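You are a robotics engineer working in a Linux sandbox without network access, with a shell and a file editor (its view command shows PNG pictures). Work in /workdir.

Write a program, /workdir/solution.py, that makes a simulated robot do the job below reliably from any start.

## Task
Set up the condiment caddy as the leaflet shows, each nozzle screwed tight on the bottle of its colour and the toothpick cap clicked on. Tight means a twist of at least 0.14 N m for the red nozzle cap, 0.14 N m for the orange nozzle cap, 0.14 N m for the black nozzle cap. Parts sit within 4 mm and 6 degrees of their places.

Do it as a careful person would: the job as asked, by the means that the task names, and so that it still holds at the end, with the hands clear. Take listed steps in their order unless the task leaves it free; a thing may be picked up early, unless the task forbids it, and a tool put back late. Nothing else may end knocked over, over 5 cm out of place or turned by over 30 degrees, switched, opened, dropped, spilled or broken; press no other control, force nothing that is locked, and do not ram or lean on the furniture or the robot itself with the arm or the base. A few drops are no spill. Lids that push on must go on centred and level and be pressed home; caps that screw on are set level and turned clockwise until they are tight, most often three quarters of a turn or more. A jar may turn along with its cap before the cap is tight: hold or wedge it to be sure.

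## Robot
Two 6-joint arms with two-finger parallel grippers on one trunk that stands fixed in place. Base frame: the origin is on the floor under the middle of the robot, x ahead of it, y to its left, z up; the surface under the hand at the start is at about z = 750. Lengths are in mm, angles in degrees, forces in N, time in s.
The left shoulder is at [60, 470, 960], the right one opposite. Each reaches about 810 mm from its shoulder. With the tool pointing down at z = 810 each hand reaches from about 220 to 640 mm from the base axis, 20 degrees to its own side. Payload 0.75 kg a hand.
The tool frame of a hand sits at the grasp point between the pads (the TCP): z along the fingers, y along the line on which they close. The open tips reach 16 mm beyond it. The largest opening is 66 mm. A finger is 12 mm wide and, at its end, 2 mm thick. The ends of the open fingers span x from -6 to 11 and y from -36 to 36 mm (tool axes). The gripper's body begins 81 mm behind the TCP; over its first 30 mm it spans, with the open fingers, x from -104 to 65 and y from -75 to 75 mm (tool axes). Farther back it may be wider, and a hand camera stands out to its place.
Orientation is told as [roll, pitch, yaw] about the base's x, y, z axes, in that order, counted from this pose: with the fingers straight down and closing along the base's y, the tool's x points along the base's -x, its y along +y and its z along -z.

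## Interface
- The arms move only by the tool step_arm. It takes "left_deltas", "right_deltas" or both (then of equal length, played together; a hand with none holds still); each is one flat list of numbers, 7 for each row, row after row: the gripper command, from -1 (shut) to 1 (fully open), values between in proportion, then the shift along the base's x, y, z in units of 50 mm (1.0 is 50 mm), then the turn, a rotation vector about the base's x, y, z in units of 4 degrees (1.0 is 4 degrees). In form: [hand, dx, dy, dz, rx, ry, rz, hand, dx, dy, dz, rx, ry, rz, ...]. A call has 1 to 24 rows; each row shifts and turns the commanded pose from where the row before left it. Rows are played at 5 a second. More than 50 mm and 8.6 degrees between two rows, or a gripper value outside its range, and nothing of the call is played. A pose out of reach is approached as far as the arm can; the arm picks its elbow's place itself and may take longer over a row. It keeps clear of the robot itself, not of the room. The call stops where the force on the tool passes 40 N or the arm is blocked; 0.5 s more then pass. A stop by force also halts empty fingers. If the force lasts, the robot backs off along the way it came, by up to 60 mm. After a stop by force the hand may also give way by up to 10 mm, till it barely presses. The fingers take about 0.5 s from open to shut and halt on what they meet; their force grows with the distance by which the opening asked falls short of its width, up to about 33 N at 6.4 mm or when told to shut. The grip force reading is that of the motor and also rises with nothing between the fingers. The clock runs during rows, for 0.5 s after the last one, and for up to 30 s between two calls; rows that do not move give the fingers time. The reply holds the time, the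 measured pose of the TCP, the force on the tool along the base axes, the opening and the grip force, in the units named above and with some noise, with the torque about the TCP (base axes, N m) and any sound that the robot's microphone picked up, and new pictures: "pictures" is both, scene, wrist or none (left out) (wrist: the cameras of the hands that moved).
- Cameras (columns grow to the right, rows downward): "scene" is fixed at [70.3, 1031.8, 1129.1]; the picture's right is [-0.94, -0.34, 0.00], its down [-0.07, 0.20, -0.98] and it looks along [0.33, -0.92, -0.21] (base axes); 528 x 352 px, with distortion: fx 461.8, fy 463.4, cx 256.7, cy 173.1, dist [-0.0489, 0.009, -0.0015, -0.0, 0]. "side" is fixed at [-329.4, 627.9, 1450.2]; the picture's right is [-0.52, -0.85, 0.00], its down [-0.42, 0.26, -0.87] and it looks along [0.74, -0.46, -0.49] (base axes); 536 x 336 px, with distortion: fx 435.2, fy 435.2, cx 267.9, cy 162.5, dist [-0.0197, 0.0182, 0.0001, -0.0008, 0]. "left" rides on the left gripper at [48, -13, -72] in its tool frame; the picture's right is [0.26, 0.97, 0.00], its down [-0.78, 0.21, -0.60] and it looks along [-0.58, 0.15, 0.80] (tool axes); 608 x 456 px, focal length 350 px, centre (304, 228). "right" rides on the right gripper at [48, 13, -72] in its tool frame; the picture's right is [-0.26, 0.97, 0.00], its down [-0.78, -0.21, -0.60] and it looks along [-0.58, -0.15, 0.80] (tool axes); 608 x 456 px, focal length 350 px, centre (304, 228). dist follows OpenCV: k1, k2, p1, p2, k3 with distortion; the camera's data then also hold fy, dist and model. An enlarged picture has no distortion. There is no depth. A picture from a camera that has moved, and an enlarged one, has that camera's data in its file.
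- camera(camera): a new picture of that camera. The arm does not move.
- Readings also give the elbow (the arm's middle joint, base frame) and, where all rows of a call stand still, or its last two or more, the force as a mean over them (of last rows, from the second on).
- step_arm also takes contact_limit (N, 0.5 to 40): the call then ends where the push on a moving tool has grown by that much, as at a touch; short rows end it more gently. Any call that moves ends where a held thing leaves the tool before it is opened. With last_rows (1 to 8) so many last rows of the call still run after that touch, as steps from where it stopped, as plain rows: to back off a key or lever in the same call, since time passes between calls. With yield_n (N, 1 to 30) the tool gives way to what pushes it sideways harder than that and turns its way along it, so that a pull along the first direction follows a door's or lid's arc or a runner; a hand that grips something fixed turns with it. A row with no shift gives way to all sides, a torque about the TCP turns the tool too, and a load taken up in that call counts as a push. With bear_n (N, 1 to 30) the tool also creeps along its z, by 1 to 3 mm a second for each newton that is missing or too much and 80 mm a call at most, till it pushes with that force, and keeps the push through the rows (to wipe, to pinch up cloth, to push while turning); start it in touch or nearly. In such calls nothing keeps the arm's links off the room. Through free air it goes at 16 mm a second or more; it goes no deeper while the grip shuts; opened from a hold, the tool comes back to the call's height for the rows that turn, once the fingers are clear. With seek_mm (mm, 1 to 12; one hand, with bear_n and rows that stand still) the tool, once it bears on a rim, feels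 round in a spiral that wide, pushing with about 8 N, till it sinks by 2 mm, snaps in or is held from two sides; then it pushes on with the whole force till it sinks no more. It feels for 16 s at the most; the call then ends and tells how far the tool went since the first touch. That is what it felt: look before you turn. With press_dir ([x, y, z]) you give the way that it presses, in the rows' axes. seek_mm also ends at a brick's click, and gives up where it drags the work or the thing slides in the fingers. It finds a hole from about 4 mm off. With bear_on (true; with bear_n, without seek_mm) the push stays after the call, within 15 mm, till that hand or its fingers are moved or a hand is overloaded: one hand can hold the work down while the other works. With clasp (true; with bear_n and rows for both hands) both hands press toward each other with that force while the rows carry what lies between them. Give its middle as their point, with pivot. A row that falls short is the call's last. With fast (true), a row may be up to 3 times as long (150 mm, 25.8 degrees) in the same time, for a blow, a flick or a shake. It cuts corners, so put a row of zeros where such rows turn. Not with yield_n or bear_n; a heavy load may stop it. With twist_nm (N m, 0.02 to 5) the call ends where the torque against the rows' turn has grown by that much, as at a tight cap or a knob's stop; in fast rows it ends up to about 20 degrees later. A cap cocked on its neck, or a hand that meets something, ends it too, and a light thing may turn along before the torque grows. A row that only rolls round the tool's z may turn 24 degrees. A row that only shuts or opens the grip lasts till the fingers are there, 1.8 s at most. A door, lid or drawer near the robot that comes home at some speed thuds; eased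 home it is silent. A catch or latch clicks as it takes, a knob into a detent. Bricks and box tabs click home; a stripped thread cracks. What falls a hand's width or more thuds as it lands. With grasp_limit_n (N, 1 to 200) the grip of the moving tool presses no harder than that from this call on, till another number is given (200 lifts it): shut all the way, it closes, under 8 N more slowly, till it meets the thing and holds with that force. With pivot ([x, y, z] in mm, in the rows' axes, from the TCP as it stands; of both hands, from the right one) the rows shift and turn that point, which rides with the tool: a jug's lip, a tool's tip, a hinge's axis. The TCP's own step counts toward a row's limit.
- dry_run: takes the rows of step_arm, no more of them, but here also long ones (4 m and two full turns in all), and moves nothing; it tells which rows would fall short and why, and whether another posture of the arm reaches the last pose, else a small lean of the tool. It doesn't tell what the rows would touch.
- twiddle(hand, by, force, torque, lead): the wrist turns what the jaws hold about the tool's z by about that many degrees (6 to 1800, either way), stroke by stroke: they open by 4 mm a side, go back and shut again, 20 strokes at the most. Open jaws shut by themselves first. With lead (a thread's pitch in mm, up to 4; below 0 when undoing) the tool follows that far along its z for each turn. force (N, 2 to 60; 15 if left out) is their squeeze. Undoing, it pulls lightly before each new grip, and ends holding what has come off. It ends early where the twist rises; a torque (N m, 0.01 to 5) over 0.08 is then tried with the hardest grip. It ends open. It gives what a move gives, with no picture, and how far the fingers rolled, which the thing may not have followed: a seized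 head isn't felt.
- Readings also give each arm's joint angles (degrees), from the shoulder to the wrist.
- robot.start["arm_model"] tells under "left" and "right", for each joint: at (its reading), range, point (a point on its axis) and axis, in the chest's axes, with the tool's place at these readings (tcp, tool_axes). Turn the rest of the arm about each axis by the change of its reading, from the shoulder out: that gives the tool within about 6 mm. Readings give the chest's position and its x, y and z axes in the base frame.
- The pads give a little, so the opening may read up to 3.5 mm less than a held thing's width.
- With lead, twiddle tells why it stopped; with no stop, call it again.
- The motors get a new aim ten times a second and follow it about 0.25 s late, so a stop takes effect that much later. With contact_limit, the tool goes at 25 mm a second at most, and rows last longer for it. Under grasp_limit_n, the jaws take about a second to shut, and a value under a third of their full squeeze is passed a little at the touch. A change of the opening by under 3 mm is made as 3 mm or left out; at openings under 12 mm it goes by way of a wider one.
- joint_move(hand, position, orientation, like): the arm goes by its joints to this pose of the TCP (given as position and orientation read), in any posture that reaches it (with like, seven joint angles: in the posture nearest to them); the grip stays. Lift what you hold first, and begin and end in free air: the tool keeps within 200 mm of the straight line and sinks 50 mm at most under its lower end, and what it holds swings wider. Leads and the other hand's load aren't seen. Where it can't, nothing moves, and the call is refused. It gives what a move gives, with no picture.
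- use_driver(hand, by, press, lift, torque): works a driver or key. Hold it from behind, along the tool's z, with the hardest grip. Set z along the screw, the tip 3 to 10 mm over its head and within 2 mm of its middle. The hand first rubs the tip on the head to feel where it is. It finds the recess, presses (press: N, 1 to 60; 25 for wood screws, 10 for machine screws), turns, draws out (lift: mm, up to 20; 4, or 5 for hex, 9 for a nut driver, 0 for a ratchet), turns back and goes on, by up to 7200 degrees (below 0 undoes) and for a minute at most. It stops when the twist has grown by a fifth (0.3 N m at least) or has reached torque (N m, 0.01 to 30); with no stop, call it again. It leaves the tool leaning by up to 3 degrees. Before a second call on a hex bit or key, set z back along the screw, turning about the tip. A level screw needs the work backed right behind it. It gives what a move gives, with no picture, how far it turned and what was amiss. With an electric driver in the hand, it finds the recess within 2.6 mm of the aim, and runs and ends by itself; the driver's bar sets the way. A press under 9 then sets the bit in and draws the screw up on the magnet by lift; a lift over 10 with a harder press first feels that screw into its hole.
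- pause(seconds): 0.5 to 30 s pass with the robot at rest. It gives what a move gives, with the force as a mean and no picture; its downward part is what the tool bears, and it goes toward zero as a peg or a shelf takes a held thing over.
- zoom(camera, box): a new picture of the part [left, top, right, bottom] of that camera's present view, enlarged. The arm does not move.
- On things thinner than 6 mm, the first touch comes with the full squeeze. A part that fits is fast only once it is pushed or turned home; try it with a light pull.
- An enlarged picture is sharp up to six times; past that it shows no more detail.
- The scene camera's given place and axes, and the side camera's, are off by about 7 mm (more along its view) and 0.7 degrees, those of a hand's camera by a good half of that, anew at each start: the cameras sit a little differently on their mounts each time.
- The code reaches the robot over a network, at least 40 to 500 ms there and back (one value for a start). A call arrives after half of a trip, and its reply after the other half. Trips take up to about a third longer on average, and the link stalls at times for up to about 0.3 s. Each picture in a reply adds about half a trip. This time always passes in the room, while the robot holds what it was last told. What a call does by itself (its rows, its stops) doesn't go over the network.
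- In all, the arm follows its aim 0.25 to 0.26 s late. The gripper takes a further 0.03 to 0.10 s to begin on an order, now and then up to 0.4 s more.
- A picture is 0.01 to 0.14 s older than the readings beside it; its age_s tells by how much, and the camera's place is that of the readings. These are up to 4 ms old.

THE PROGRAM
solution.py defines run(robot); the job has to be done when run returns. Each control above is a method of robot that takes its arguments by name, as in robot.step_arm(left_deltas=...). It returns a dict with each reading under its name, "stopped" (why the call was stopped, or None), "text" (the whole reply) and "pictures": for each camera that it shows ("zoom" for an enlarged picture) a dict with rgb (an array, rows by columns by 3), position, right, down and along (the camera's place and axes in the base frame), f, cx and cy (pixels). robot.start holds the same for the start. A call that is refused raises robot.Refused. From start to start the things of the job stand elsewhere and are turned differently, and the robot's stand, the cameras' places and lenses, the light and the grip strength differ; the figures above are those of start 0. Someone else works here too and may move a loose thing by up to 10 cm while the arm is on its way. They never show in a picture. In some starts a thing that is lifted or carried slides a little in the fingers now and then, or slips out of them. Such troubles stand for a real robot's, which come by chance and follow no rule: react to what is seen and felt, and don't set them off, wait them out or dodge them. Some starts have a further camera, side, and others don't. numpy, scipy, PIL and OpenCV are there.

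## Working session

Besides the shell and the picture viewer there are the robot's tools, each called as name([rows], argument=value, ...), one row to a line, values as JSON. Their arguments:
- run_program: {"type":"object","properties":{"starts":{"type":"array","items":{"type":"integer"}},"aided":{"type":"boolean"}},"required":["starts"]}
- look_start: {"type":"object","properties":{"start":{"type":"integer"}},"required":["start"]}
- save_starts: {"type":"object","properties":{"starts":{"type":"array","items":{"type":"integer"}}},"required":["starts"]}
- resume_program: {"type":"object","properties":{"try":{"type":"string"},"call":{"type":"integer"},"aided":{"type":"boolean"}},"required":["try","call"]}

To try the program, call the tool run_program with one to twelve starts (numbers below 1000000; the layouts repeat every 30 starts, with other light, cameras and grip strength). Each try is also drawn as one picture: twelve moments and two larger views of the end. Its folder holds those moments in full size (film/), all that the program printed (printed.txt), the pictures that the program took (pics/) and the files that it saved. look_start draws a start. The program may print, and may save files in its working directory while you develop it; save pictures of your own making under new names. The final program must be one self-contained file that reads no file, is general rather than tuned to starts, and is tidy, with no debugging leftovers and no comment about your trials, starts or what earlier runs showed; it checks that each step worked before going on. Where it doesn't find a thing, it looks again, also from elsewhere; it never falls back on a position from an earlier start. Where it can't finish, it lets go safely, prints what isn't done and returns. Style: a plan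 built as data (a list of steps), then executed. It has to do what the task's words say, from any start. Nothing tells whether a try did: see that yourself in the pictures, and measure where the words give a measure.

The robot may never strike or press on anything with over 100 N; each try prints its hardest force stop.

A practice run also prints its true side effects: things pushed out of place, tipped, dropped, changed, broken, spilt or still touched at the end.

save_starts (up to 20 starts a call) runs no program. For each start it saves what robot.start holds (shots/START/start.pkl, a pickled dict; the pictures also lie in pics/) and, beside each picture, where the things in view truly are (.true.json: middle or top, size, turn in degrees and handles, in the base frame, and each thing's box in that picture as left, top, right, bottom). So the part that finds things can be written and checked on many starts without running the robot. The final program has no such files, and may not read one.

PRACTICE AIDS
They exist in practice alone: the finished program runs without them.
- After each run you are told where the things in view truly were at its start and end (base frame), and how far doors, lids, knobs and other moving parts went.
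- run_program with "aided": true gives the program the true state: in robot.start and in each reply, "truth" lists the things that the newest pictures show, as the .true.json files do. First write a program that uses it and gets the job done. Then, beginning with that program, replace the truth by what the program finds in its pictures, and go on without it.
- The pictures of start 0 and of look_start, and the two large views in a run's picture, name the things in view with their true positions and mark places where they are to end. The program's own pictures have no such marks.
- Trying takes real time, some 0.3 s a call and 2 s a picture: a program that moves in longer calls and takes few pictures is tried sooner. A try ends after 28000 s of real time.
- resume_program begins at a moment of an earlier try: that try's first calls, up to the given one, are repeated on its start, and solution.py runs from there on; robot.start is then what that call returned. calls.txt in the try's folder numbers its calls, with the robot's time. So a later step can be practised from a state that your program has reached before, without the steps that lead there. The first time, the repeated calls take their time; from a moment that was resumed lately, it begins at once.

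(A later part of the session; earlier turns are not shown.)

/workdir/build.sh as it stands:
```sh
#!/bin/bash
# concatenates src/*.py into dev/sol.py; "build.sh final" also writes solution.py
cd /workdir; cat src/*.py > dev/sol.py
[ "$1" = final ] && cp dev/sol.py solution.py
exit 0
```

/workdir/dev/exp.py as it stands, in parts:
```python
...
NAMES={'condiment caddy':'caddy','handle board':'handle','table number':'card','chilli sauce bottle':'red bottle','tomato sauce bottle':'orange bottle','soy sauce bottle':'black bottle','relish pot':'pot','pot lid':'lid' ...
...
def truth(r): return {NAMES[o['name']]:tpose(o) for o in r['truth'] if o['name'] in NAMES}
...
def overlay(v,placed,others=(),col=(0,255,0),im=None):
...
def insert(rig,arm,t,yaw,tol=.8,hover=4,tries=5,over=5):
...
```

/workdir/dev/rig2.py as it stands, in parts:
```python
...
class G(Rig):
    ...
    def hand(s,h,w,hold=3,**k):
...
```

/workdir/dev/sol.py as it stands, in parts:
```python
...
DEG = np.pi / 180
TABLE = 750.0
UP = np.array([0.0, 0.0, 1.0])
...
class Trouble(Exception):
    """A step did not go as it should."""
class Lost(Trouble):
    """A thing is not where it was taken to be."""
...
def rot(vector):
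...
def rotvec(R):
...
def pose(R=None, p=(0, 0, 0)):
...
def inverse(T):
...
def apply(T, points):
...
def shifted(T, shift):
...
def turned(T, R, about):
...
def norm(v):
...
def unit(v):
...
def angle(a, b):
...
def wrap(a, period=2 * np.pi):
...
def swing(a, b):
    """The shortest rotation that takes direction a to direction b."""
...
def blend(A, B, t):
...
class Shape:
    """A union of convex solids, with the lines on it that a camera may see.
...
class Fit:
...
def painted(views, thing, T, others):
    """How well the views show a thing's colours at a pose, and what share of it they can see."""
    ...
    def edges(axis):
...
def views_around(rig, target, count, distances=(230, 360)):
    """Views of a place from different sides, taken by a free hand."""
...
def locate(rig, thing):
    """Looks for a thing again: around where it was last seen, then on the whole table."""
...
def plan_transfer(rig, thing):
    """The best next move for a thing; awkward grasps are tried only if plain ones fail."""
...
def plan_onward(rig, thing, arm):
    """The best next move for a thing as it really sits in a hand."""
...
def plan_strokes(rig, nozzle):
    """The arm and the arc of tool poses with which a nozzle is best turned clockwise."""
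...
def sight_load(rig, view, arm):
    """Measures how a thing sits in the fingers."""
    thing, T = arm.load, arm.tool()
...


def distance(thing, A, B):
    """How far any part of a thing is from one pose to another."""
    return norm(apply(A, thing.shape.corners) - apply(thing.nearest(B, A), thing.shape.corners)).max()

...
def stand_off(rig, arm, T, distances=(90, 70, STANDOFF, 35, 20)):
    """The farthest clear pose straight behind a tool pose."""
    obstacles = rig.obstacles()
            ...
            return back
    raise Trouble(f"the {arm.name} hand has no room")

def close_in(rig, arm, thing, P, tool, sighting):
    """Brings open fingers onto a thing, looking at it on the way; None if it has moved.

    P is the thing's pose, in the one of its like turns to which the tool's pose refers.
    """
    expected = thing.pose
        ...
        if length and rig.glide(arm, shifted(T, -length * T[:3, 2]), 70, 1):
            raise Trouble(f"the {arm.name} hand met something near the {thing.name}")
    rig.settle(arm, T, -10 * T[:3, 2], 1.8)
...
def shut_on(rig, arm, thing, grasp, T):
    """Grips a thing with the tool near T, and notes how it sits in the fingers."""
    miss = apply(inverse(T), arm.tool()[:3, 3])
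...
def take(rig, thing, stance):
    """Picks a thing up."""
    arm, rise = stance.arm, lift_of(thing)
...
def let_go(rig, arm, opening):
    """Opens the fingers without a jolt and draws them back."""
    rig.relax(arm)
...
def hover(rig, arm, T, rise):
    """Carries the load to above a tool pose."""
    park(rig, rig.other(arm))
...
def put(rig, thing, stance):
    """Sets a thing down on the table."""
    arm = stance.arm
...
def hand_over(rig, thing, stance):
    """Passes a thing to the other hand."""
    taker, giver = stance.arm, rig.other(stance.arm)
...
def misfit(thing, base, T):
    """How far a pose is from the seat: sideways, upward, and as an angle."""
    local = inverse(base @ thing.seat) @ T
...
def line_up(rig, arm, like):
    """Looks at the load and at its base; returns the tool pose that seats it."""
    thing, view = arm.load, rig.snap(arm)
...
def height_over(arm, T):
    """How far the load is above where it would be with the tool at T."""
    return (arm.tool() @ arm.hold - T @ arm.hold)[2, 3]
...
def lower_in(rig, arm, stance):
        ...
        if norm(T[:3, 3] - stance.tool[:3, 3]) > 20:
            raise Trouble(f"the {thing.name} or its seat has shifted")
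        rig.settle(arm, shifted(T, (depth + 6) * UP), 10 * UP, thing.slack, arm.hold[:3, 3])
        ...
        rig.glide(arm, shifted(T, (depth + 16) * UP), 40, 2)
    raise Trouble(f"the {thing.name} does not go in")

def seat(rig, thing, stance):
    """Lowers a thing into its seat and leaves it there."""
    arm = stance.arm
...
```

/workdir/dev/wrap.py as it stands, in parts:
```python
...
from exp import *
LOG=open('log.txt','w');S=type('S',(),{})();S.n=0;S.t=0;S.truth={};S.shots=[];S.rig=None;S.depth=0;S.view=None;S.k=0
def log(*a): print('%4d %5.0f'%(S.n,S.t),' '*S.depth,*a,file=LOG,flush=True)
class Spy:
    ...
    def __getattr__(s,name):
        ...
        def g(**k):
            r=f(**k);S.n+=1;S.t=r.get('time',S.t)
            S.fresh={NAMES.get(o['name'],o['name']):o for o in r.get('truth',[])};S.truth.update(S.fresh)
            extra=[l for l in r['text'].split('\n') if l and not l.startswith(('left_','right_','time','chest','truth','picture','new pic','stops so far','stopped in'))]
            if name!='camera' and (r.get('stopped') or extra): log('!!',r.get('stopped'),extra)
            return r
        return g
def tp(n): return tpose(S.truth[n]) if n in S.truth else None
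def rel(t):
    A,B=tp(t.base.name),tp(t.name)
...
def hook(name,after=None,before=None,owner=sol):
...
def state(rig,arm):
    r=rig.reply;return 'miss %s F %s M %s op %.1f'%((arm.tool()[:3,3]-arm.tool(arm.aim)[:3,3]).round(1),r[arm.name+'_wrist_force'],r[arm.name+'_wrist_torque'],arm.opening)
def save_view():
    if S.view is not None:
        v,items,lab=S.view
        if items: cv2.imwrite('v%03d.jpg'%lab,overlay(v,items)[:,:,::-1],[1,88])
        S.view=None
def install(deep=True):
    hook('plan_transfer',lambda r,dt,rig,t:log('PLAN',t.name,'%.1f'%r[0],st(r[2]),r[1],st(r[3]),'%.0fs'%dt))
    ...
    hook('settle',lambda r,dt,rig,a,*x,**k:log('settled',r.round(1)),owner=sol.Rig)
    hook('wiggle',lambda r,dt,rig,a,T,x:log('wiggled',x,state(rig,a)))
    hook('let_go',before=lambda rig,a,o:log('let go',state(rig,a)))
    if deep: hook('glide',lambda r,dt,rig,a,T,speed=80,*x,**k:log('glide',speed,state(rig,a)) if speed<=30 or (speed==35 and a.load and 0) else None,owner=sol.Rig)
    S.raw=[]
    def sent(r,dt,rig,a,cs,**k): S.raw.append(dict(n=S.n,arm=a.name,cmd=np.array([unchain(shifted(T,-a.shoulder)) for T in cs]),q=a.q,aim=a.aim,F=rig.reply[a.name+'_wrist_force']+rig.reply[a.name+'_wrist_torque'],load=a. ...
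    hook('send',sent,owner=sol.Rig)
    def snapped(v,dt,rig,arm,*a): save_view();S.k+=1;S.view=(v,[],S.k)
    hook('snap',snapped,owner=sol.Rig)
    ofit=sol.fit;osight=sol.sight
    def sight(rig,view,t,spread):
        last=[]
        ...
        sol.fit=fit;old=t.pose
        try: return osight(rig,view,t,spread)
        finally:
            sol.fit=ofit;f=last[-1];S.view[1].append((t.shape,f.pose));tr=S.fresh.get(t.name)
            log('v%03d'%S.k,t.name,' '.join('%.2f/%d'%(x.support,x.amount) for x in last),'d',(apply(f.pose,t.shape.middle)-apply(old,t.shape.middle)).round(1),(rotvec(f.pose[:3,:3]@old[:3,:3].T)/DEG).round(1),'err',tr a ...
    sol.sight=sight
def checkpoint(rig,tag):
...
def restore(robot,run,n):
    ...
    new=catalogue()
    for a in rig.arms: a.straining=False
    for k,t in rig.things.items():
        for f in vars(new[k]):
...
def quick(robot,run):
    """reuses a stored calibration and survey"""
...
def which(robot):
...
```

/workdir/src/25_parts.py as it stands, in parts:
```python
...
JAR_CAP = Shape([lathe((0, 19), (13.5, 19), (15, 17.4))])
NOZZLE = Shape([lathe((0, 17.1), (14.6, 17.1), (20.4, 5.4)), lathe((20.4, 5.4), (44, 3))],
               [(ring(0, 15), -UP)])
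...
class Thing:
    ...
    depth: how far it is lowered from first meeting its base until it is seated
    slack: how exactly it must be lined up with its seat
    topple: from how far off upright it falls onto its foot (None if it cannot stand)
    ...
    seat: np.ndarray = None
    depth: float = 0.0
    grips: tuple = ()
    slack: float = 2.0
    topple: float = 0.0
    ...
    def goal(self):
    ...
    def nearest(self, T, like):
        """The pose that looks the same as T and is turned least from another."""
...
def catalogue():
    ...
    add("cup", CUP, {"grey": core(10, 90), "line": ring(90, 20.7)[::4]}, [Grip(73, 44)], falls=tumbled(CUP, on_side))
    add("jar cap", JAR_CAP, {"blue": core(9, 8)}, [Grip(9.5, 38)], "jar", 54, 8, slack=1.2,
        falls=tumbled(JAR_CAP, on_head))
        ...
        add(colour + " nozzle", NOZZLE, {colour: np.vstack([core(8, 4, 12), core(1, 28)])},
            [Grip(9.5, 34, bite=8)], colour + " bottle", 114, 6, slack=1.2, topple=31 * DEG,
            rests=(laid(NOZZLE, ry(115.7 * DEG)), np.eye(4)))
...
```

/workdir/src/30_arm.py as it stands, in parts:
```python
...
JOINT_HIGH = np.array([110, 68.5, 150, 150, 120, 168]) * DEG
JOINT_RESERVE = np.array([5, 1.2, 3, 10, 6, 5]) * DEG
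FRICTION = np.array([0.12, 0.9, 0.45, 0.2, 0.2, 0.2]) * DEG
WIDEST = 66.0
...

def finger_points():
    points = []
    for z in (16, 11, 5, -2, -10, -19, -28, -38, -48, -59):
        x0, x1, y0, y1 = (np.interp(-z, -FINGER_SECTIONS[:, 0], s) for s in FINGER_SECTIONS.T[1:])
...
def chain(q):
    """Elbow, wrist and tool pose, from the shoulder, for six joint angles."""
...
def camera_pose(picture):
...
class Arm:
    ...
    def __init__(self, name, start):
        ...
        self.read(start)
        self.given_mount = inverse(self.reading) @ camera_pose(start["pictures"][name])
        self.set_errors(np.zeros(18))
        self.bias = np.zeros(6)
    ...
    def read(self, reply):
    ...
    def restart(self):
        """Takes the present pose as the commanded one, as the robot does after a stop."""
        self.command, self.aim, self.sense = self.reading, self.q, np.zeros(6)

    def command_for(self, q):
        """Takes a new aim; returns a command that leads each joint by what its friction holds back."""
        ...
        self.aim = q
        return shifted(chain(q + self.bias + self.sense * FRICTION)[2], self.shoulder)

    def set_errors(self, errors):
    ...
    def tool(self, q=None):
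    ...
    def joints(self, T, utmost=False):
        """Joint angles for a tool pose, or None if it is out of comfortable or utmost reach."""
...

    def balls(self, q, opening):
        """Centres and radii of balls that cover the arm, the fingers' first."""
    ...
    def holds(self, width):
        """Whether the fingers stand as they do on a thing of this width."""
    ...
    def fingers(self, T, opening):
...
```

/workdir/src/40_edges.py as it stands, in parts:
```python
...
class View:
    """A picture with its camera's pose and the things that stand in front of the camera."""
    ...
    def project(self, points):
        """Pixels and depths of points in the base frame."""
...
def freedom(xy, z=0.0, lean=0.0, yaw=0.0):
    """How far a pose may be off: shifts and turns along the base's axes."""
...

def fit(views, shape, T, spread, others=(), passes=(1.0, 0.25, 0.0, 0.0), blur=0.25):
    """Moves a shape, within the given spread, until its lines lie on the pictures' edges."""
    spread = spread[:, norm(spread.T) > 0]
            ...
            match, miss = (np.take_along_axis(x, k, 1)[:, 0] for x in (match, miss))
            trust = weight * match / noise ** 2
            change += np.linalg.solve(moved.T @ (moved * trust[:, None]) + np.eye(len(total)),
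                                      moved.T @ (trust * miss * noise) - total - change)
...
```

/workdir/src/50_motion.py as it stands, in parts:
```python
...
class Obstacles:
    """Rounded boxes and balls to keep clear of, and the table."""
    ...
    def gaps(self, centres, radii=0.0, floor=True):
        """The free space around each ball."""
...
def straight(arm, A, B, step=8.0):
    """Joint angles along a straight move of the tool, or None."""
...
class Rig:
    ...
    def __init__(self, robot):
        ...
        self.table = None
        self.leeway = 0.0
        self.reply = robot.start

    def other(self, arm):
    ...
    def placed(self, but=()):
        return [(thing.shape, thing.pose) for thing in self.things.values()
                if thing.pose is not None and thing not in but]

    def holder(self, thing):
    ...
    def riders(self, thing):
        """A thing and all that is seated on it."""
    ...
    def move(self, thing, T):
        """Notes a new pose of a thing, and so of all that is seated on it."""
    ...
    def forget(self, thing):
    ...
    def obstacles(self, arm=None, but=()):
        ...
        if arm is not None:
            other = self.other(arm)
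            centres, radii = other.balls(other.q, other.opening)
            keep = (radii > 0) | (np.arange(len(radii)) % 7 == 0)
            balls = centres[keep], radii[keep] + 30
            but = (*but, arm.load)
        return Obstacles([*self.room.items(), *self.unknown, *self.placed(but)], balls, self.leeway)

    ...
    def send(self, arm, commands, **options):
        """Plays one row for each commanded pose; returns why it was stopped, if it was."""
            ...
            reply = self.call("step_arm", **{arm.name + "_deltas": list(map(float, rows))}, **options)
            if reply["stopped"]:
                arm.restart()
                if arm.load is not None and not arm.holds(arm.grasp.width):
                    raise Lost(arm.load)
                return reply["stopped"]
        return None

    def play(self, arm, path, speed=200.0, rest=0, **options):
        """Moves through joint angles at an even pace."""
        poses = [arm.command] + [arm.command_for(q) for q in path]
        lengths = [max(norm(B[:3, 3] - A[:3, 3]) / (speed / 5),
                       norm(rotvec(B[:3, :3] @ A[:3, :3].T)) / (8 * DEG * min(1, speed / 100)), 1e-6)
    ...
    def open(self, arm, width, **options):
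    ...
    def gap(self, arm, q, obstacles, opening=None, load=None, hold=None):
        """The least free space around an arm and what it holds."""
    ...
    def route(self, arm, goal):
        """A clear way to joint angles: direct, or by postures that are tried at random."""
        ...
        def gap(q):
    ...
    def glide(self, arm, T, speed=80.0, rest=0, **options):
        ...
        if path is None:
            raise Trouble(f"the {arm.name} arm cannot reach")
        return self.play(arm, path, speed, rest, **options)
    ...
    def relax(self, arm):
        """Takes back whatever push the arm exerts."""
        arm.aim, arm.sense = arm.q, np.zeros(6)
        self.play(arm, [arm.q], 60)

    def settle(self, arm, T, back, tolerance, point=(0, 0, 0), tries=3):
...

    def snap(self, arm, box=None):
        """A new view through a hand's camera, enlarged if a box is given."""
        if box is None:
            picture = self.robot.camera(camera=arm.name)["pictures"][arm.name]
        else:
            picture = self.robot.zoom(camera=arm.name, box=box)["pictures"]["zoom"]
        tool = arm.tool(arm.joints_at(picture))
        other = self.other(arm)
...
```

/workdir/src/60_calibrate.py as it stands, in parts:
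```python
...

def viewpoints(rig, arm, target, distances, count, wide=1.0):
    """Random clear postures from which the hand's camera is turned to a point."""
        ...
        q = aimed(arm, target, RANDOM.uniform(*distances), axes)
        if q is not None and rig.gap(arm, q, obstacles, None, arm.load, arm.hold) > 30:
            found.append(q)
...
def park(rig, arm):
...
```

```bash
cd /workdir; python3 - <<'E'
import re
def sub(f,a,b,n=1):
    s=open(f).read();assert a in s,(f,a);open(f,'w').write(s.replace(a,b,n))
f='src/30_arm.py'
sub(f,"JOINT_RESERVE = np.array([5, 1.2, 3, 10, 6, 5]) * DEG\n","""JOINT_RESERVE = np.array([5, 1.2, 3, 10, 2.5, 4]) * DEG
JOINT_ENDS = np.array([[-174, -103, 14, -174, -104, -174.5], [174, 70.5, 177, 174, 125.5, 174.5]]) * DEG
STIFFNESS = np.array([300, 300, 300, 70, 70, 70]) * 1e3  # N mm per radian
""")
sub(f,'''

def finger_points():''','''PALM = Shape([box((-24, 22), (-79, 79), (-105, -61)), box((-116, 64), (-31, 31), (-144, -92)),
              box((-40, 40), (-40, 40), (-240, -100))], step=999)


def finger_points():''')
sub(f,"self.command, self.aim, self.sense = self.reading, self.q, np.zeros(6)\n","""self.command, self.aim = self.reading, self.q
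        self.sense, self.push = np.zeros(6), np.zeros(6)
""")
sub(f,"""        return shifted(chain(q + self.bias + self.sense * FRICTION)[2], self.shoulder)
""","""        q = np.clip(q + self.bias + self.push + self.sense * FRICTION, *JOINT_ENDS)
        return shifted(chain(q)[2], self.shoulder)

    def bear(self, point, newtons):
        \"\"\"Sets the soft joints' commands so that a point on the tool presses straight down.\"\"\"
        heights = [apply(self.tool(self.aim + step), point)[2] for step in 1e-4 * np.eye(7, 6)]
        self.push = newtons * (heights[6] - heights[:6]) / 1e-4 / STIFFNESS
""")
f='src/40_edges.py'
sub(f,'''def fit(views, shape, T, spread, others=(), passes=(1.0, 0.25, 0.0, 0.0), blur=0.25):
    """Moves a shape, within the given spread, until its lines lie on the pictures' edges."""''','''def fit(views, shape, T, spread, others=(), passes=(1.0, 0.25, 0.0, 0.0), blur=0.25, worth=np.inf):
    """Moves a shape, within the given spread, until its lines lie on the pictures' edges.

    worth: as how many independent measurements a picture counts at the most
    """''')
sub(f,"trust = weight * match / noise ** 2\n","trust = weight * match / noise ** 2 * min(1, worth * len(found) / weight.sum())\n")
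f='src/50_motion.py'
sub(f,'''        return [(thing.shape, thing.pose) for thing in self.things.values()
                if thing.pose is not None and thing not in but]
''','''        adrift = [rider for thing in self.things.values() if thing.pose is None
                  for rider in self.riders(thing)]
        return [(thing.shape, thing.pose) for thing in self.things.values()
                if thing not in adrift and thing not in but]
''')
sub(f,'''            if reply["stopped"]:
                arm.restart()
                if arm.load is not None and not arm.holds(arm.grasp.width):
                    raise Lost(arm.load)
                return reply["stopped"]
        return None
''','''            stopped = reply["stopped"] or ("measured one" in reply["text"] and "it fell short")
            if stopped:
                arm.restart()
            if arm.load is not None and not arm.holds(arm.grasp.width):
                raise Lost(arm.load)
            if stopped:
                self.stops += "left the tool" not in stopped and "fell short" not in stopped
                return stopped
        return None
''')
sub(f,"        self.leeway = 0.0\n        self.reply","        self.leeway = 0.0\n        self.stops = 0\n        self.reply")
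sub(f,'''        arm.aim, arm.sense = arm.q, np.zeros(6)
        self.play(arm, [arm.q], 60)
''','''        arm.aim, arm.sense, arm.push = arm.q, np.zeros(6), np.zeros(6)
        self.play(arm, [arm.q], 60)
''')
sub(f,'''        other = self.other(arm)
        screens = arm.fingers(tool, arm.opening)
        if norm(other.tool()[:3, 3] - tool[:3, 3]) < 250:
            screens += other.fingers(other.tool(), other.opening)
        return View(picture, tool @ arm.mount, screens, arm.gain)
''','''        other = self.other(arm)
        view = View(picture, tool @ arm.mount, arm.fingers(tool, arm.opening), arm.gain)
        if view.project(other.tool()[:3, 3])[1] > 60 and norm(other.tool()[:3, 3] - tool[:3, 3]) < 450:
            view.screens += [*other.fingers(other.tool(), other.opening), (PALM, other.tool())]
        return view
''')
sub(f,'''    def snap(self, arm, box=None):
        """A new view through a hand's camera, enlarged if a box is given."""
        if box is None:
            picture = self.robot.camera(camera=arm.name)["pictures"][arm.name]
        else:
            picture = self.robot.zoom(camera=arm.name, box=box)["pictures"]["zoom"]
''','''    def snap(self, arm, points=None):
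        """A new view through a hand's camera, enlarged to show these points if any are given."""
        if points is None:
            picture = self.robot.camera(camera=arm.name)["pictures"][arm.name]
        else:
            picture = self.robot.zoom(camera=arm.name, box=arm.frame(points))["pictures"]["zoom"]
''')
f='src/30_arm.py'
sub(f,'''        self.given_mount = inverse(self.reading) @ camera_pose(start["pictures"][name])
''','''        self.picture = start["pictures"][name]
        self.given_mount = inverse(self.reading) @ camera_pose(self.picture)
''')
sub(f,'''    def balls(self, q, opening):''','''    def frame(self, points):
        """The part of the hand's picture that shows some points."""
        view = View(self.picture, self.tool() @ self.mount)
        pixels = view.project(points)[0]
        low, high = pixels.min(axis=0), pixels.max(axis=0)
        half = view.size / 2 * np.clip(((high - low + 40) / view.size).max(), 0.33, 1)
        middle = np.clip((low + high) / 2, half, view.size - half)
        return [int(x) for x in np.r_[middle - half, middle + half]]

    def balls(self, q, opening):''')
E
cat > src/80_skills.py <<'E'
# ---------------------------------------------------------------- close looks

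def sight(rig, views, thing, spread):
    """A thing's pose as close views show it; None if too little of it is in view."""
    others = rig.placed([thing])
    for widening in (1, 3):
        found = fit(views, thing.shape, thing.pose, spread * widening, others, worth=14)
        if found.amount < 20 and widening == 1:
            return None
        share, count = painted(views, thing, found.pose, others)
        if found.support > 0.27 + 0.03 * widening and (share > 0.1 or count < 0.5 or found.support > 0.5):
            return found.pose
    if not thing.confirmed:
        raise Lost(thing)
    return None


def sight_standing(rig, views, thing):
    """Looks at a thing that stands or lies; returns its pose as these views show it."""
    lean = (1.2 if thing.topple is None and not (thing.seated or lying(thing)) else 0.25) * DEG
    yaw = np.clip(2.5 / thing.shape.radius, 1 * DEG, 5 * DEG) * bool(thing.period or lying(thing))
    doubt = 0.5 if thing.seated else 1
    T = sight(rig, views, thing, freedom(3 * doubt, 1.2 * doubt, lean, yaw * doubt))
    if T is None:
        return thing.pose
    turn = rotvec(T[:3, :3] @ thing.pose[:3, :3].T)[2]
    shift = (apply(T, thing.shape.middle) - thing.middle) * (1 - UP)
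    rig.move(thing, shifted(turned(thing.pose, rz(turn), thing.middle), shift))
    return T


def sight_load(rig, views, arm):
    """Measures how a thing sits in the fingers."""
    thing, T = arm.load, arm.tool()
    turns = T[:3, :3] * np.array([1, 3.5, 1]) * DEG
    swings = np.cross(turns.T, thing.middle - apply(thing.pose, arm.grasp.point)).T
    spread = np.block([[T[:3, :3] * [2, 0.7, 2], swings], [np.zeros((3, 3)), turns]])
    seen = sight(rig, views, thing, spread)
    if seen is not None:
        thing.pose, arm.hold = seen, inverse(T) @ seen


def distance(thing, A, B):
    """How far any part of a thing is from one pose to another."""
    return norm(apply(A, thing.shape.corners) - apply(thing.nearest(B, A), thing.shape.corners)).max()


def watch(rig, worker, thing):
    """Posts the other hand where it sees a thing from the side; returns it, or None."""
    arm = rig.other(worker)
    points = apply(thing.pose, thing.shape.skin[::1 + len(thing.shape.skin) // 24])
    blinds = Obstacles([*rig.room.items(), *rig.placed([thing])], worker.balls(worker.q, worker.opening))
    own = unit((worker.tool() @ worker.mount)[:3, 3] - thing.middle)

    def merit(q):
        eye = (arm.tool(q) @ arm.mount)[:3, 3]
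        way = unit(eye - thing.middle)
        rays = points + np.linspace(0.04, 0.9, 16)[:, None, None] * (eye - points)
        seen = (blinds.gaps(rays.reshape(-1, 3)).reshape(16, -1) > 0).all(axis=0).mean()
        broadside = abs(way @ thing.pose[:3, 1]) if thing.period == np.pi else norm(way[:2])
        return (seen + 0.1) * (0.2 + broadside) * (0.2 + norm(np.cross(way, own)))

    choices = viewpoints(rig, arm, thing.middle, (270, 400), 50, 1.25, 55) if arm.load is None else []
    for q in sorted(choices, key=merit)[:-4:-1]:
        if rig.route(arm, q):
            rig.travel(arm, q)
            rig.send(arm, [arm.command])
            return arm
    return None


def look_on(rig, arm, watcher, thing):
    """The view of a hand at work on a thing, and that of its watcher if it has one."""
    around = np.vstack([apply(T, thing.shape.corners) for T in (thing.pose, shifted(thing.goal, -45 * UP))])
    return [rig.snap(arm)] + ([rig.snap(watcher, around)] if watcher else [])


# ---------------------------------------------------------------- taking and leaving

def stand_off(rig, arm, T, distances=(90, 70, STANDOFF, 35, 20)):
    """The farthest clear pose straight behind a tool pose."""
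    obstacles = rig.obstacles()
    for length in distances:
        back = shifted(T, -length * T[:3, 2])
        path = straight(arm, T, back, 20)
        if path and min(rig.gap(arm, q, obstacles, arm.grip) for q in path[len(path) // 2:]) > (
                8 if length > STANDOFF else -5):
            return back
    raise Trouble(f"the {arm.name} hand has no room")


def close_in(rig, arm, thing, P, tool, sighting):
    """Brings open fingers onto a thing, looking at it on the way; None if it has moved.

    P is the thing's pose, in the one of its like turns to which the tool's pose refers.
    """
    expected = thing.pose
    relative = inverse(expected) @ P @ tool
    rig.travel(arm, arm.joints(stand_off(rig, arm, P @ tool), True))
    for length in (22, 0):
        rig.send(arm, [arm.command])
        rig.learn(arm)
        T = sighting(rig, [rig.snap(arm)], thing) @ relative
        if distance(thing, thing.pose, expected) > 9:
            return None
        if length and rig.glide(arm, shifted(T, -length * T[:3, 2]), 70, 1):
            raise Trouble(f"the {arm.name} hand met something near the {thing.name}")
    rig.settle(arm, T, -10 * T[:3, 2], 1.8)
    return T


def shut_on(rig, arm, thing, grasp, T):
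    """Grips a thing with the tool near T, and notes how it sits in the fingers."""
    miss = apply(inverse(T), arm.tool()[:3, 3])
    rig.open(arm, 0, grasp_limit_n=200)
    if not arm.holds(grasp.width):
        raise Lost(thing)
    arm.load, arm.grasp, arm.hold = thing, grasp, shifted(inverse(grasp.tool), -miss * [1, 0, 1])
    thing.pose, thing.seated, thing.confirmed = arm.tool() @ arm.hold, False, False


def take(rig, thing, stance):
    """Picks a thing up."""
    arm, rise = stance.arm, lift_of(thing)
    park(rig, rig.other(arm))
    arm.grip = stance.opening
    T = close_in(rig, arm, thing, stance.pose, stance.grasp.tool, sight_standing)
    if T is not None:
        shut_on(rig, arm, thing, stance.grasp, T)
        rig.glide(arm, shifted(T, rise * UP), 60, 1)
        sight_load(rig, [rig.snap(arm)], arm)


def let_go(rig, arm, opening):
    """Opens the fingers without a jolt and draws them back."""
    rig.relax(arm)
    arm.load = None
    rig.open(arm, max(opening, arm.opening + 6))
    rig.glide(arm, stand_off(rig, arm, arm.tool(arm.aim), (STANDOFF, 35, 20, 10)), 60, 1)


def hover(rig, arm, T, rise):
    """Carries the load to above a tool pose."""
    park(rig, rig.other(arm))
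    for height in (rise + 25, rise):
        q = arm.joints(shifted(T, height * UP), True)
        if q is not None:
            rig.travel(arm, q)
            return
    raise Trouble(f"the {arm.name} arm cannot reach")


def put(rig, thing, stance):
    """Sets a thing down on the table."""
    arm = stance.arm
    hover(rig, arm, stance.tool, 25)
    rig.glide(arm, shifted(stance.tool, 14 * UP), 60, 2)
    rig.learn(arm)
    sight_load(rig, [rig.snap(arm)], arm)
    P = stance.tool @ arm.hold
    if stance.pose[2, 2] > 0.999:
        P = turned(P, swing(P[:3, 2], UP), P[:3, 3])
    rig.glide(arm, shifted(on_table(thing, P), -3.5 * UP) @ inverse(arm.hold), 25, 2)
    P = thing.pose
    if not lying(thing):
        P = turned(P, swing(P[:3, 2], UP), min(apply(P, thing.shape.corners), key=lambda point: point[2]))
    let_go(rig, arm, stance.opening)
    thing.pose = on_table(thing, P)
    sight_standing(rig, [rig.snap(arm)], thing)


def hand_over(rig, thing, stance):
    """Passes a thing to the other hand."""
    taker, giver = stance.arm, rig.other(stance.arm)
    park(rig, taker)
    q = giver.joints(stance.pose @ inverse(giver.hold), True)
    rig.travel(giver, q)
    rig.send(giver, [giver.command] * 2)
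    sight_load(rig, [rig.snap(giver)], giver)

    def sighting(rig, views, thing):
        seen = sight(rig, views, thing, freedom(2.5, 2.5, 1.2 * DEG, 1.2 * DEG))
        return thing.pose if seen is None else seen

    taker.grip = stance.opening
    T = close_in(rig, taker, thing, thing.pose, stance.grasp.tool, sighting)
    shut_on(rig, taker, thing, stance.grasp, T)
    let_go(rig, giver, giver.grasp.width + 22)
    park(rig, giver)
    sight_load(rig, [rig.snap(taker)], taker)


# ---------------------------------------------------------------- seating

def misfit(thing, base, T):
    """How far a pose is from the seat: sideways, upward, and as an angle."""
    local = inverse(base @ thing.seat) @ T
    return (norm(apply(local, thing.shape.middle)[:2]), local[2, 3],
            norm(rotvec(thing.nearest(local, np.eye(4))[:3, :3])))


def line_up(rig, arm, watcher, like):
    """Looks at the load and at its base; returns the tool pose that seats it."""
    thing = arm.load
    views = look_on(rig, arm, watcher, thing)
    sight_load(rig, views, arm)
    seat = sight_standing(rig, views, thing.base) @ thing.seat
    return thing.nearest(seat, like) @ inverse(arm.hold)


def height_over(arm, T):
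    """How far the load is above where it would be with the tool at T."""
    return (arm.tool() @ arm.hold - T @ arm.hold)[2, 3]


def wiggle(rig, arm, T, reach, newtons=6):
    """Rubs the load round on what it rests on, over its seat, while pressing it down."""
    T = shifted(T, height_over(arm, T) * UP)
    point, twist = (T @ arm.hold)[:3, 3], reach / 200 * bool(arm.load.period)
    path = []
    for k, a in enumerate(np.arange(1, 17) * np.pi / 4):
        radius = reach * np.sin(np.pi * (k + 1) / 16) ** 0.5
        ripple = turned(T, rz(twist * np.sin(1.5 * a)), point)
        path += [arm.joints(shifted(ripple, [radius * np.cos(a), radius * np.sin(a), 0]), True)]
    if all(q is not None for q in path):
        arm.bear(arm.hold[:3, 3], newtons)
        rig.send(arm, [arm.command_for(q) for q in path])
        arm.push = np.zeros(6)


def lower(rig, arm, T, height, reaches):
    """Lowers the load toward a height over its seat; tells whether it got near that."""
    rig.glide(arm, shifted(T, height * UP), 35, 1)
    for reach in (*reaches, None):
        if height_over(arm, T) < max(height + 4, 2):
            return True
        if reach:
            wiggle(rig, arm, T, reach)
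    return False


def seat(rig, thing, stance):
    """Lowers a thing into its seat and leaves it there."""
    arm, depth, watcher = stance.arm, thing.depth, None
    hover(rig, arm, stance.tool, depth + 25)
    T = stance.tool
    for attempt in range(6):
        rig.glide(arm, shifted(T, (depth + 18) * UP), 60, 2)
        rig.learn(arm)
        if watcher is None and (attempt or thing.topple is None):
            watcher = watch(rig, arm, thing)
        T = line_up(rig, arm, watcher, stance.pose)
        if norm(T[:3, 3] - stance.tool[:3, 3]) > 25:
            raise Trouble(f"the {thing.name} or its seat has shifted")
        rig.settle(arm, shifted(T, (depth + 6) * UP), 10 * UP, thing.slack, arm.hold[:3, 3])
        if lower(rig, arm, T, max(depth - 8, -2), (1.5, 2.5, 3.5)) and depth > 8:
            lower(rig, arm, T, -2, (1.0, 2.0))
        T = line_up(rig, arm, watcher, stance.pose)
        aside, above, turn = misfit(thing, T @ arm.hold @ inverse(thing.seat), thing.pose)
        if above < max(2.5, depth / 2 - 3) and aside < 3 + attempt / 2 and turn < (4 + attempt / 2) * DEG:
            break
    else:
        rig.glide(arm, shifted(T, (depth + 18) * UP), 60)
        raise Trouble(f"the {thing.name} does not go in")
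    let_go(rig, arm, stance.opening)
    thing.pose = thing.nearest(thing.goal, thing.pose)
    check_seat(rig, look_on(rig, arm, watcher, thing), thing)
    if not thing.seated:
        check_seat(rig, views_around(rig, thing.middle, 3), thing)


def check_seat(rig, views, thing):
    """Notes whether views show a thing in its seat."""
    base = sight_standing(rig, views, thing.base)
    T = sight(rig, views, thing, freedom(1.5, 2, 2 * DEG, 2 * DEG * bool(thing.period)))
    if T is None:
        T = base @ inverse(thing.base.pose) @ thing.pose
    aside, above, turn = misfit(thing, base, T)
    thing.seated = aside < 3.3 and above < 3 and turn < 5 * DEG
    T = thing.base.pose @ inverse(base) @ T
    if thing.seated:
        T = turned(T, swing(T[:3, 2], UP), apply(T, thing.shape.middle))
        T[2, 3] = np.clip(T[2, 3], thing.goal[2, 3] - thing.sink, thing.goal[2, 3])
    rig.move(thing, T)


E
python3 - <<'E'
def sub(f,a,b,n=1):
    s=open(f).read();assert a in s,(f,a);open(f,'w').write(s.replace(a,b,n))
sub('/workdir/src/60_calibrate.py',"distances, count, wide=1.0):","distances, count, wide=1.0, room=30):")
sub('/workdir/src/60_calibrate.py',"arm.load, arm.hold) > 30:","arm.load, arm.hold) > room:")
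f='/workdir/src/25_parts.py'
sub(f,"    slack: how exactly","    sink: how much farther it goes when it is screwed or pressed home\n    slack: how exactly")
sub(f,"    depth: float = 0.0\n","    depth: float = 0.0\n    sink: float = 0.0\n")
sub(f,'colour + " bottle", 114, 6, slack=1.2,','colour + " bottle", 114, 6, sink=6, slack=1.2,')
sub(f,'"jar", 54, 8, slack=1.2,','"jar", 54, 8, sink=6, slack=1.2,')
E
tail -c 200 src/70_plan.py | cat -A | tail -4
```

```text
                best = cost, arm, tools[first:last + 1]$
    return best$
$
$
```

```bash
cd /workdir; python3 - <<'E'
def sub(f,a,b,n=1):
    s=open(f).read();assert a in s,(f,a);open(f,'w').write(s.replace(a,b,n))
f='src/50_motion.py'
sub(f,'''    def play(self, arm, path, speed=200.0, rest=0, **options):
        """Moves through joint angles at an even pace."""
        poses = [arm.command] + [arm.command_for(q) for q in path]
''','''    def play(self, arm, path, speed=200.0, rest=0, bias=None, **options):
        """Moves through joint angles at an even pace, to a place with the same bias or another."""
        poses, drift = [arm.command], 0 if bias is None else (bias - arm.bias) / len(path)
        for q in path:
            arm.bias = arm.bias + drift
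            poses.append(arm.command_for(q))
''')
f='src/80_skills.py'
sub(f,'''    seen = sight(rig, views, thing, spread)
    if seen is not None:
        thing.pose, arm.hold = seen, inverse(T) @ seen
''','''    try:
        seen = sight(rig, views, thing, spread)
    except Lost:
        tries = [fit(views, thing.shape, turned(thing.pose, rot(T[:3, 1] * slip), T[:3, 3]), 2 * spread)
                 for slip in np.arange(-45, 46, 15) * DEG]
        best = max(tries, key=lambda found: found.support * min(found.amount, 40))
        seen = best.pose if best.support > 0.4 else None
    if seen is not None:
        thing.pose, arm.hold = seen, inverse(T) @ seen
''')
sub(f,'''    let_go(rig, arm, stance.opening)
    thing.pose = thing.nearest(thing.goal, thing.pose)
''','''    if thing.shape is JAR_CAP:
        thing.fastened = press_home(rig, arm, arm.hold[:3, 3])
    let_go(rig, arm, stance.opening)
    thing.pose = shifted(thing.nearest(thing.goal, thing.pose), -thing.sink * thing.fastened * UP)
''')
E
cat > src/85_fasten.py <<'E'
# ---------------------------------------------------------------- pressing home and screwing tight

PITCH = 4.0
SQUEEZE = 19  # N: fingers that grip no harder slip on a tight nozzle before its thread suffers


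def press_home(rig, arm, point):
    """Presses straight down, harder and harder, with a point on the tool; tells whether it clicked."""
    arm.aim, clicked = arm.q, False
    for newtons in (8, 14, 20, 25, 29, 33):
        arm.bear(point, newtons)
        stopped = rig.play(arm, [arm.aim], 25, 2)
        clicked = "click" in rig.reply["text"]
        if clicked or stopped:
            break
    return clicked


def sight_cap(rig, views, cap):
    """Looks at a cap on its neck; returns its pose as these views show it."""
    base = sight_standing(rig, views, cap.base)
    T = sight(rig, views, cap, freedom(0.8, 1.5, 1.2 * DEG))
    if T is None:
        return cap.pose
    cap.pose = cap.base.pose @ inverse(base) @ T
    return T


def screw(rig, nozzle):
    """Turns a nozzle clockwise, stroke by stroke, until it is down and the fingers slip on it."""
    _, arm, tools = plan_strokes(rig, nozzle)
    if arm is None:
        raise Trouble(f"no way is found to turn the {nozzle.name}")
    planned, span = nozzle.goal[:3, 3] - 3 * UP, (len(tools) - 1) * 10

    def arc(T, lead=0.0):
        path = [arm.joints(shifted(tool, T[:3, 3] - planned - drop * UP), True)
                for tool, drop in zip(tools, np.linspace(0, lead, len(tools)))]
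        if any(q is None for q in path):
            raise Trouble(f"the {arm.name} arm cannot reach")
        return path

    def swing_round(path, **options):
        if rig.play(arm, path, 100, 2, **options):
            raise Trouble(f"the {arm.name} hand was stopped at the {nozzle.name}")

    park(rig, rig.other(arm))
    opening = arm.grip = nozzle.grips[0].width + 13
    last = shifted(tools[-1], nozzle.pose[:3, 3] - planned)
    if close_in(rig, arm, nozzle, np.eye(4), last, sight_cap) is None:
        raise Trouble(f"the {nozzle.name} has shifted")
    rig.learn(arm, 0.6)
    near, far, T = arm.bias, arm.bias, nozzle.pose
    for turned_by in range(0, 900, span):
        swing_round(arc(T)[::-1], bias=near)
        rig.learn(arm, 0.6 if turned_by else 1)
        T = sight_cap(rig, [rig.snap(arm)], nozzle)
        rig.settle(arm, arm.tool(arc(T)[0]), -8 * tools[0][:3, 2], 1.8, tries=1)
        near = arm.bias
        rig.open(arm, 0, grasp_limit_n=SQUEEZE)
        lead = min(PITCH * span / 360, max(0, misfit(nozzle, nozzle.base.pose, nozzle.pose)[1] + nozzle.sink))
        swing_round(arc(T, lead)[1:], bias=far)
        twisted(rig, arm, nozzle, turned_by + span)
        rig.open(arm, opening)
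        T = shifted(T, -lead * UP)
        nozzle.pose = shifted(nozzle.pose, -lead * UP)
    nozzle.fastened = True
    let_go(rig, arm, opening)


def twisted(*a):
    pass


E
cat > src/90_job.py <<'E'
# ---------------------------------------------------------------- the job

def withdraw(rig, arm):
    """Opens an empty hand and takes it up and away."""
    arm.load = None
    if arm.grip < arm.opening + 3:
        rig.open(arm, arm.opening + 14)
    for way in (-STANDOFF * arm.tool()[:3, 2], 60 * UP):
        T = shifted(arm.tool(arm.aim), way)
        if T[2, 3] < TABLE + 260 and straight(arm, arm.tool(arm.aim), T) and rig.glide(arm, T):
            return


def recover(rig, trouble):
    """Gets ready to go on after something went wrong."""
    print(f"{trouble}; trying again")
    rig.unknown = []
    for arm in rig.arms:
        arm.push = np.zeros(6)
        if arm.load is None or not arm.holds(arm.grasp.width):
            withdraw(rig, arm)
    if isinstance(trouble, Lost) and not rig.holder(trouble.thing):
        rig.forget(trouble.thing)


def bring(rig, thing):
    """Makes the next move toward having a thing in its seat, and fast there."""
    arm = rig.holder(thing)
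    lost = [other for other in rig.things.values() if other.pose is None and other.last_seen is not None]
    if lost or thing.pose is None:
        locate(rig, [*lost, thing][0])
    elif thing.seated:
        screw(rig, thing)
    elif arm is None:
        take(rig, thing, plan_transfer(rig, thing)[2])
    else:
        kind, stance = plan_onward(rig, thing, arm)
        {"seat": seat, "table": put, "hands": hand_over}[kind](rig, thing, stance)


def done(thing):
    return thing.seated and (thing.fastened or thing.shape is not NOZZLE)


def place(rig, thing, patience=3):
    for _ in range(14):
        if done(thing) or patience == 0 or rig.stops > 2:
            break
        try:
            bring(rig, thing)
        except Trouble as trouble:
            patience -= 1
            recover(rig, trouble)
    return done(thing)
E
python3 - <<'E'
def sub(f,a,b,n=1):
    s=open(f).read();assert a in s,(f,a);open(f,'w').write(s.replace(a,b,n))
f='/workdir/dev/wrap.py'
sub(f,"    def sight(rig,view,t,spread):","    def sight(rig,views,t,spread):")
sub(f,"return osight(rig,view,t,spread)","return osight(rig,views,t,spread)")
sub(f,"sol.fit=ofit;f=last[-1];S.view[1].append((t.shape,f.pose));tr=S.fresh.get(t.name)","sol.fit=ofit;f=last[-1];tr=S.truth.get(t.name) if S.age.get(t.name,-9)>S.n-len(views)*3 else None\n            for v in views:\n                if hasattr(v,'items'): v.items.append((t.shape,f.pose))")
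sub(f,"log('v%03d'%S.k,t.name,","log('v'+','.join('%03d'%getattr(v,'k',0) for v in views),t.name,")
sub(f,"def snapped(v,dt,rig,arm,*a): save_view();S.k+=1;S.view=(v,[],S.k)","def snapped(v,dt,rig,arm,*a): save_view(4);S.k+=1;v.items=[];v.k=S.k;S.views.append(v)")
sub(f,'''def save_view():
    if S.view is not None:
        v,items,lab=S.view
        if items: cv2.imwrite('v%03d.jpg'%lab,overlay(v,items)[:,:,::-1],[1,88])
        S.view=None
''','''def save_view(keep=0):
    while len(S.views)>keep:
        v=S.views.pop(0)
        if v.items: cv2.imwrite('v%03d.jpg'%v.k,overlay(v,v.items)[:,:,::-1],[1,88])
''')
sub(f,"S.view=None;S.k=0","S.views=[];S.k=0;S.age={};S.held=set()")
sub(f,"S.fresh={NAMES.get(o['name'],o['name']):o for o in r.get('truth',[])};S.truth.update(S.fresh)",'''S.fresh={NAMES.get(o['name'],o['name']):o for o in r.get('truth',[])}
            if S.rig: S.held|={a.load.name for a in S.rig.arms if a.load}
            for n,o in S.fresh.items():
                p=S.truth.get(n);S.age[n]=S.n
                if p and n not in S.held and (norm(np.subtract(o['centre'],p['centre']))>(2.5 if n=='caddy' else 5) or abs(o['tilt']-p['tilt'])>6): log('MOVED',n,p['centre'],p['tilt'],'->',o['centre'],o['tilt'])
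                if S.rig and n in S.rig.things and not S.rig.holder(S.rig.things[n]): S.held.discard(n)
            S.truth.update(S.fresh)''')
sub(f,"if name!='camera' and","if name not in('camera','zoom') and")
sub(f,"    hook('wiggle',lambda r,dt,rig,a,T,x:log('wiggled',x,state(rig,a)))","""    hook('wiggle',lambda r,dt,rig,a,T,x:log('wiggled',x,'h %.1f'%height_over(a,T),state(rig,a)))
    hook('lower',lambda r,dt,rig,a,T,h,x:log('lowered',h,r,'h %.1f'%height_over(a,T),state(rig,a)))
    hook('line_up',lambda T,dt,rig,a,w,l:log('lined',np.round(np.array(misfit(a.load,T@a.hold@inverse(a.load.seat),a.load.pose))/[1,1,DEG],1),rel(a.load)))
    hook('watch',lambda r,dt,rig,a,t:log('watch',r and ((r.tool()@r.mount)[:3,3]-t.middle).round(),'%.1fs'%dt))
    hook('press_home',lambda r,dt,rig,a,p:log('pressed',r,state(rig,a)))
    hook('sight_cap',lambda r,dt,rig,v,t:log('cap',np.round(np.array(misfit(t,t.base.pose,t.pose))/[1,1,DEG],1),rel(t)))
    hook('plan_strokes',lambda r,dt,rig,t:log('STROKES',t.name,'%.1f'%r[0],r[1] and (r[1].name,len(r[2])*10-10,round(angle(r[2][0][:3,2],-UP)/DEG)),'%.1fs'%dt))
    hook('twisted',lambda r,dt,rig,a,t,k:log('twisted',k,'M6 %.2f'%(np.array(rig.reply[a.name+'_wrist_torque'])@a.reading[:3,2]/a.reading[2,2]),state(rig,a)))""")
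sub(f,"    if deep: hook('glide',lambda r,dt,rig,a,T,speed=80,*x,**k:log('glide',speed,state(rig,a)) if speed<=30 or (speed==35 and a.load and 0) else None,owner=sol.Rig)","    hook('play',lambda r,dt,rig,a,p,speed=80,*x,**k:log('play',speed,state(rig,a)) if speed<=25 else None,owner=sol.Rig)")
sub(f,"    def sent(r,dt,rig,a,cs,**k): S.raw","    def sent(r,dt,rig,a,cs,**k): S.rig=rig;S.raw")
sub(f,"    for a in rig.arms: a.straining=False","    for a in rig.arms: a.straining=False\n    rig.reply.setdefault('text','')")
f='/workdir/src/25_parts.py'
sub(f,'"jar", 54, 8, sink=6,','"jar", 56, 6, sink=6,')
E
cat > solution.py <<'E'
import sys;sys.path.insert(0,'/workdir/dev')
from wrap import *
@guarded
def run(robot):
    w=which(robot);rig=quick(robot,w);install()
    if w.endswith('t5'):
        a=rig.arms[0];q=a.q.copy();print(rig.play(a,[q+np.array([0,0,0,0,1,0])*DEG*k for k in(10,20)]));T=shifted(chain(q+np.array([0,0,0,0,50,0])*DEG)[2],a.shoulder);c=a.command
        print(rig.send(a,[blend(c,T,t) for t in np.linspace(0,1,10)]),rig.reply['text'][:600]);a.restart()
    seq=['cup','handle','card','chopsticks'] if w[-2:] in('t0','12') else ['jar','jar cap','red bottle','red nozzle']
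    for n in seq:
        t=rig.things[n];ok=sol.place(rig,t,2);print(t.name,ok);checkpoint(rig,t.name)
        if not ok and rig.holder(t): break
E
./build.sh; cd dev; python3 -c "import wrap"
```

```text
(no output)
```

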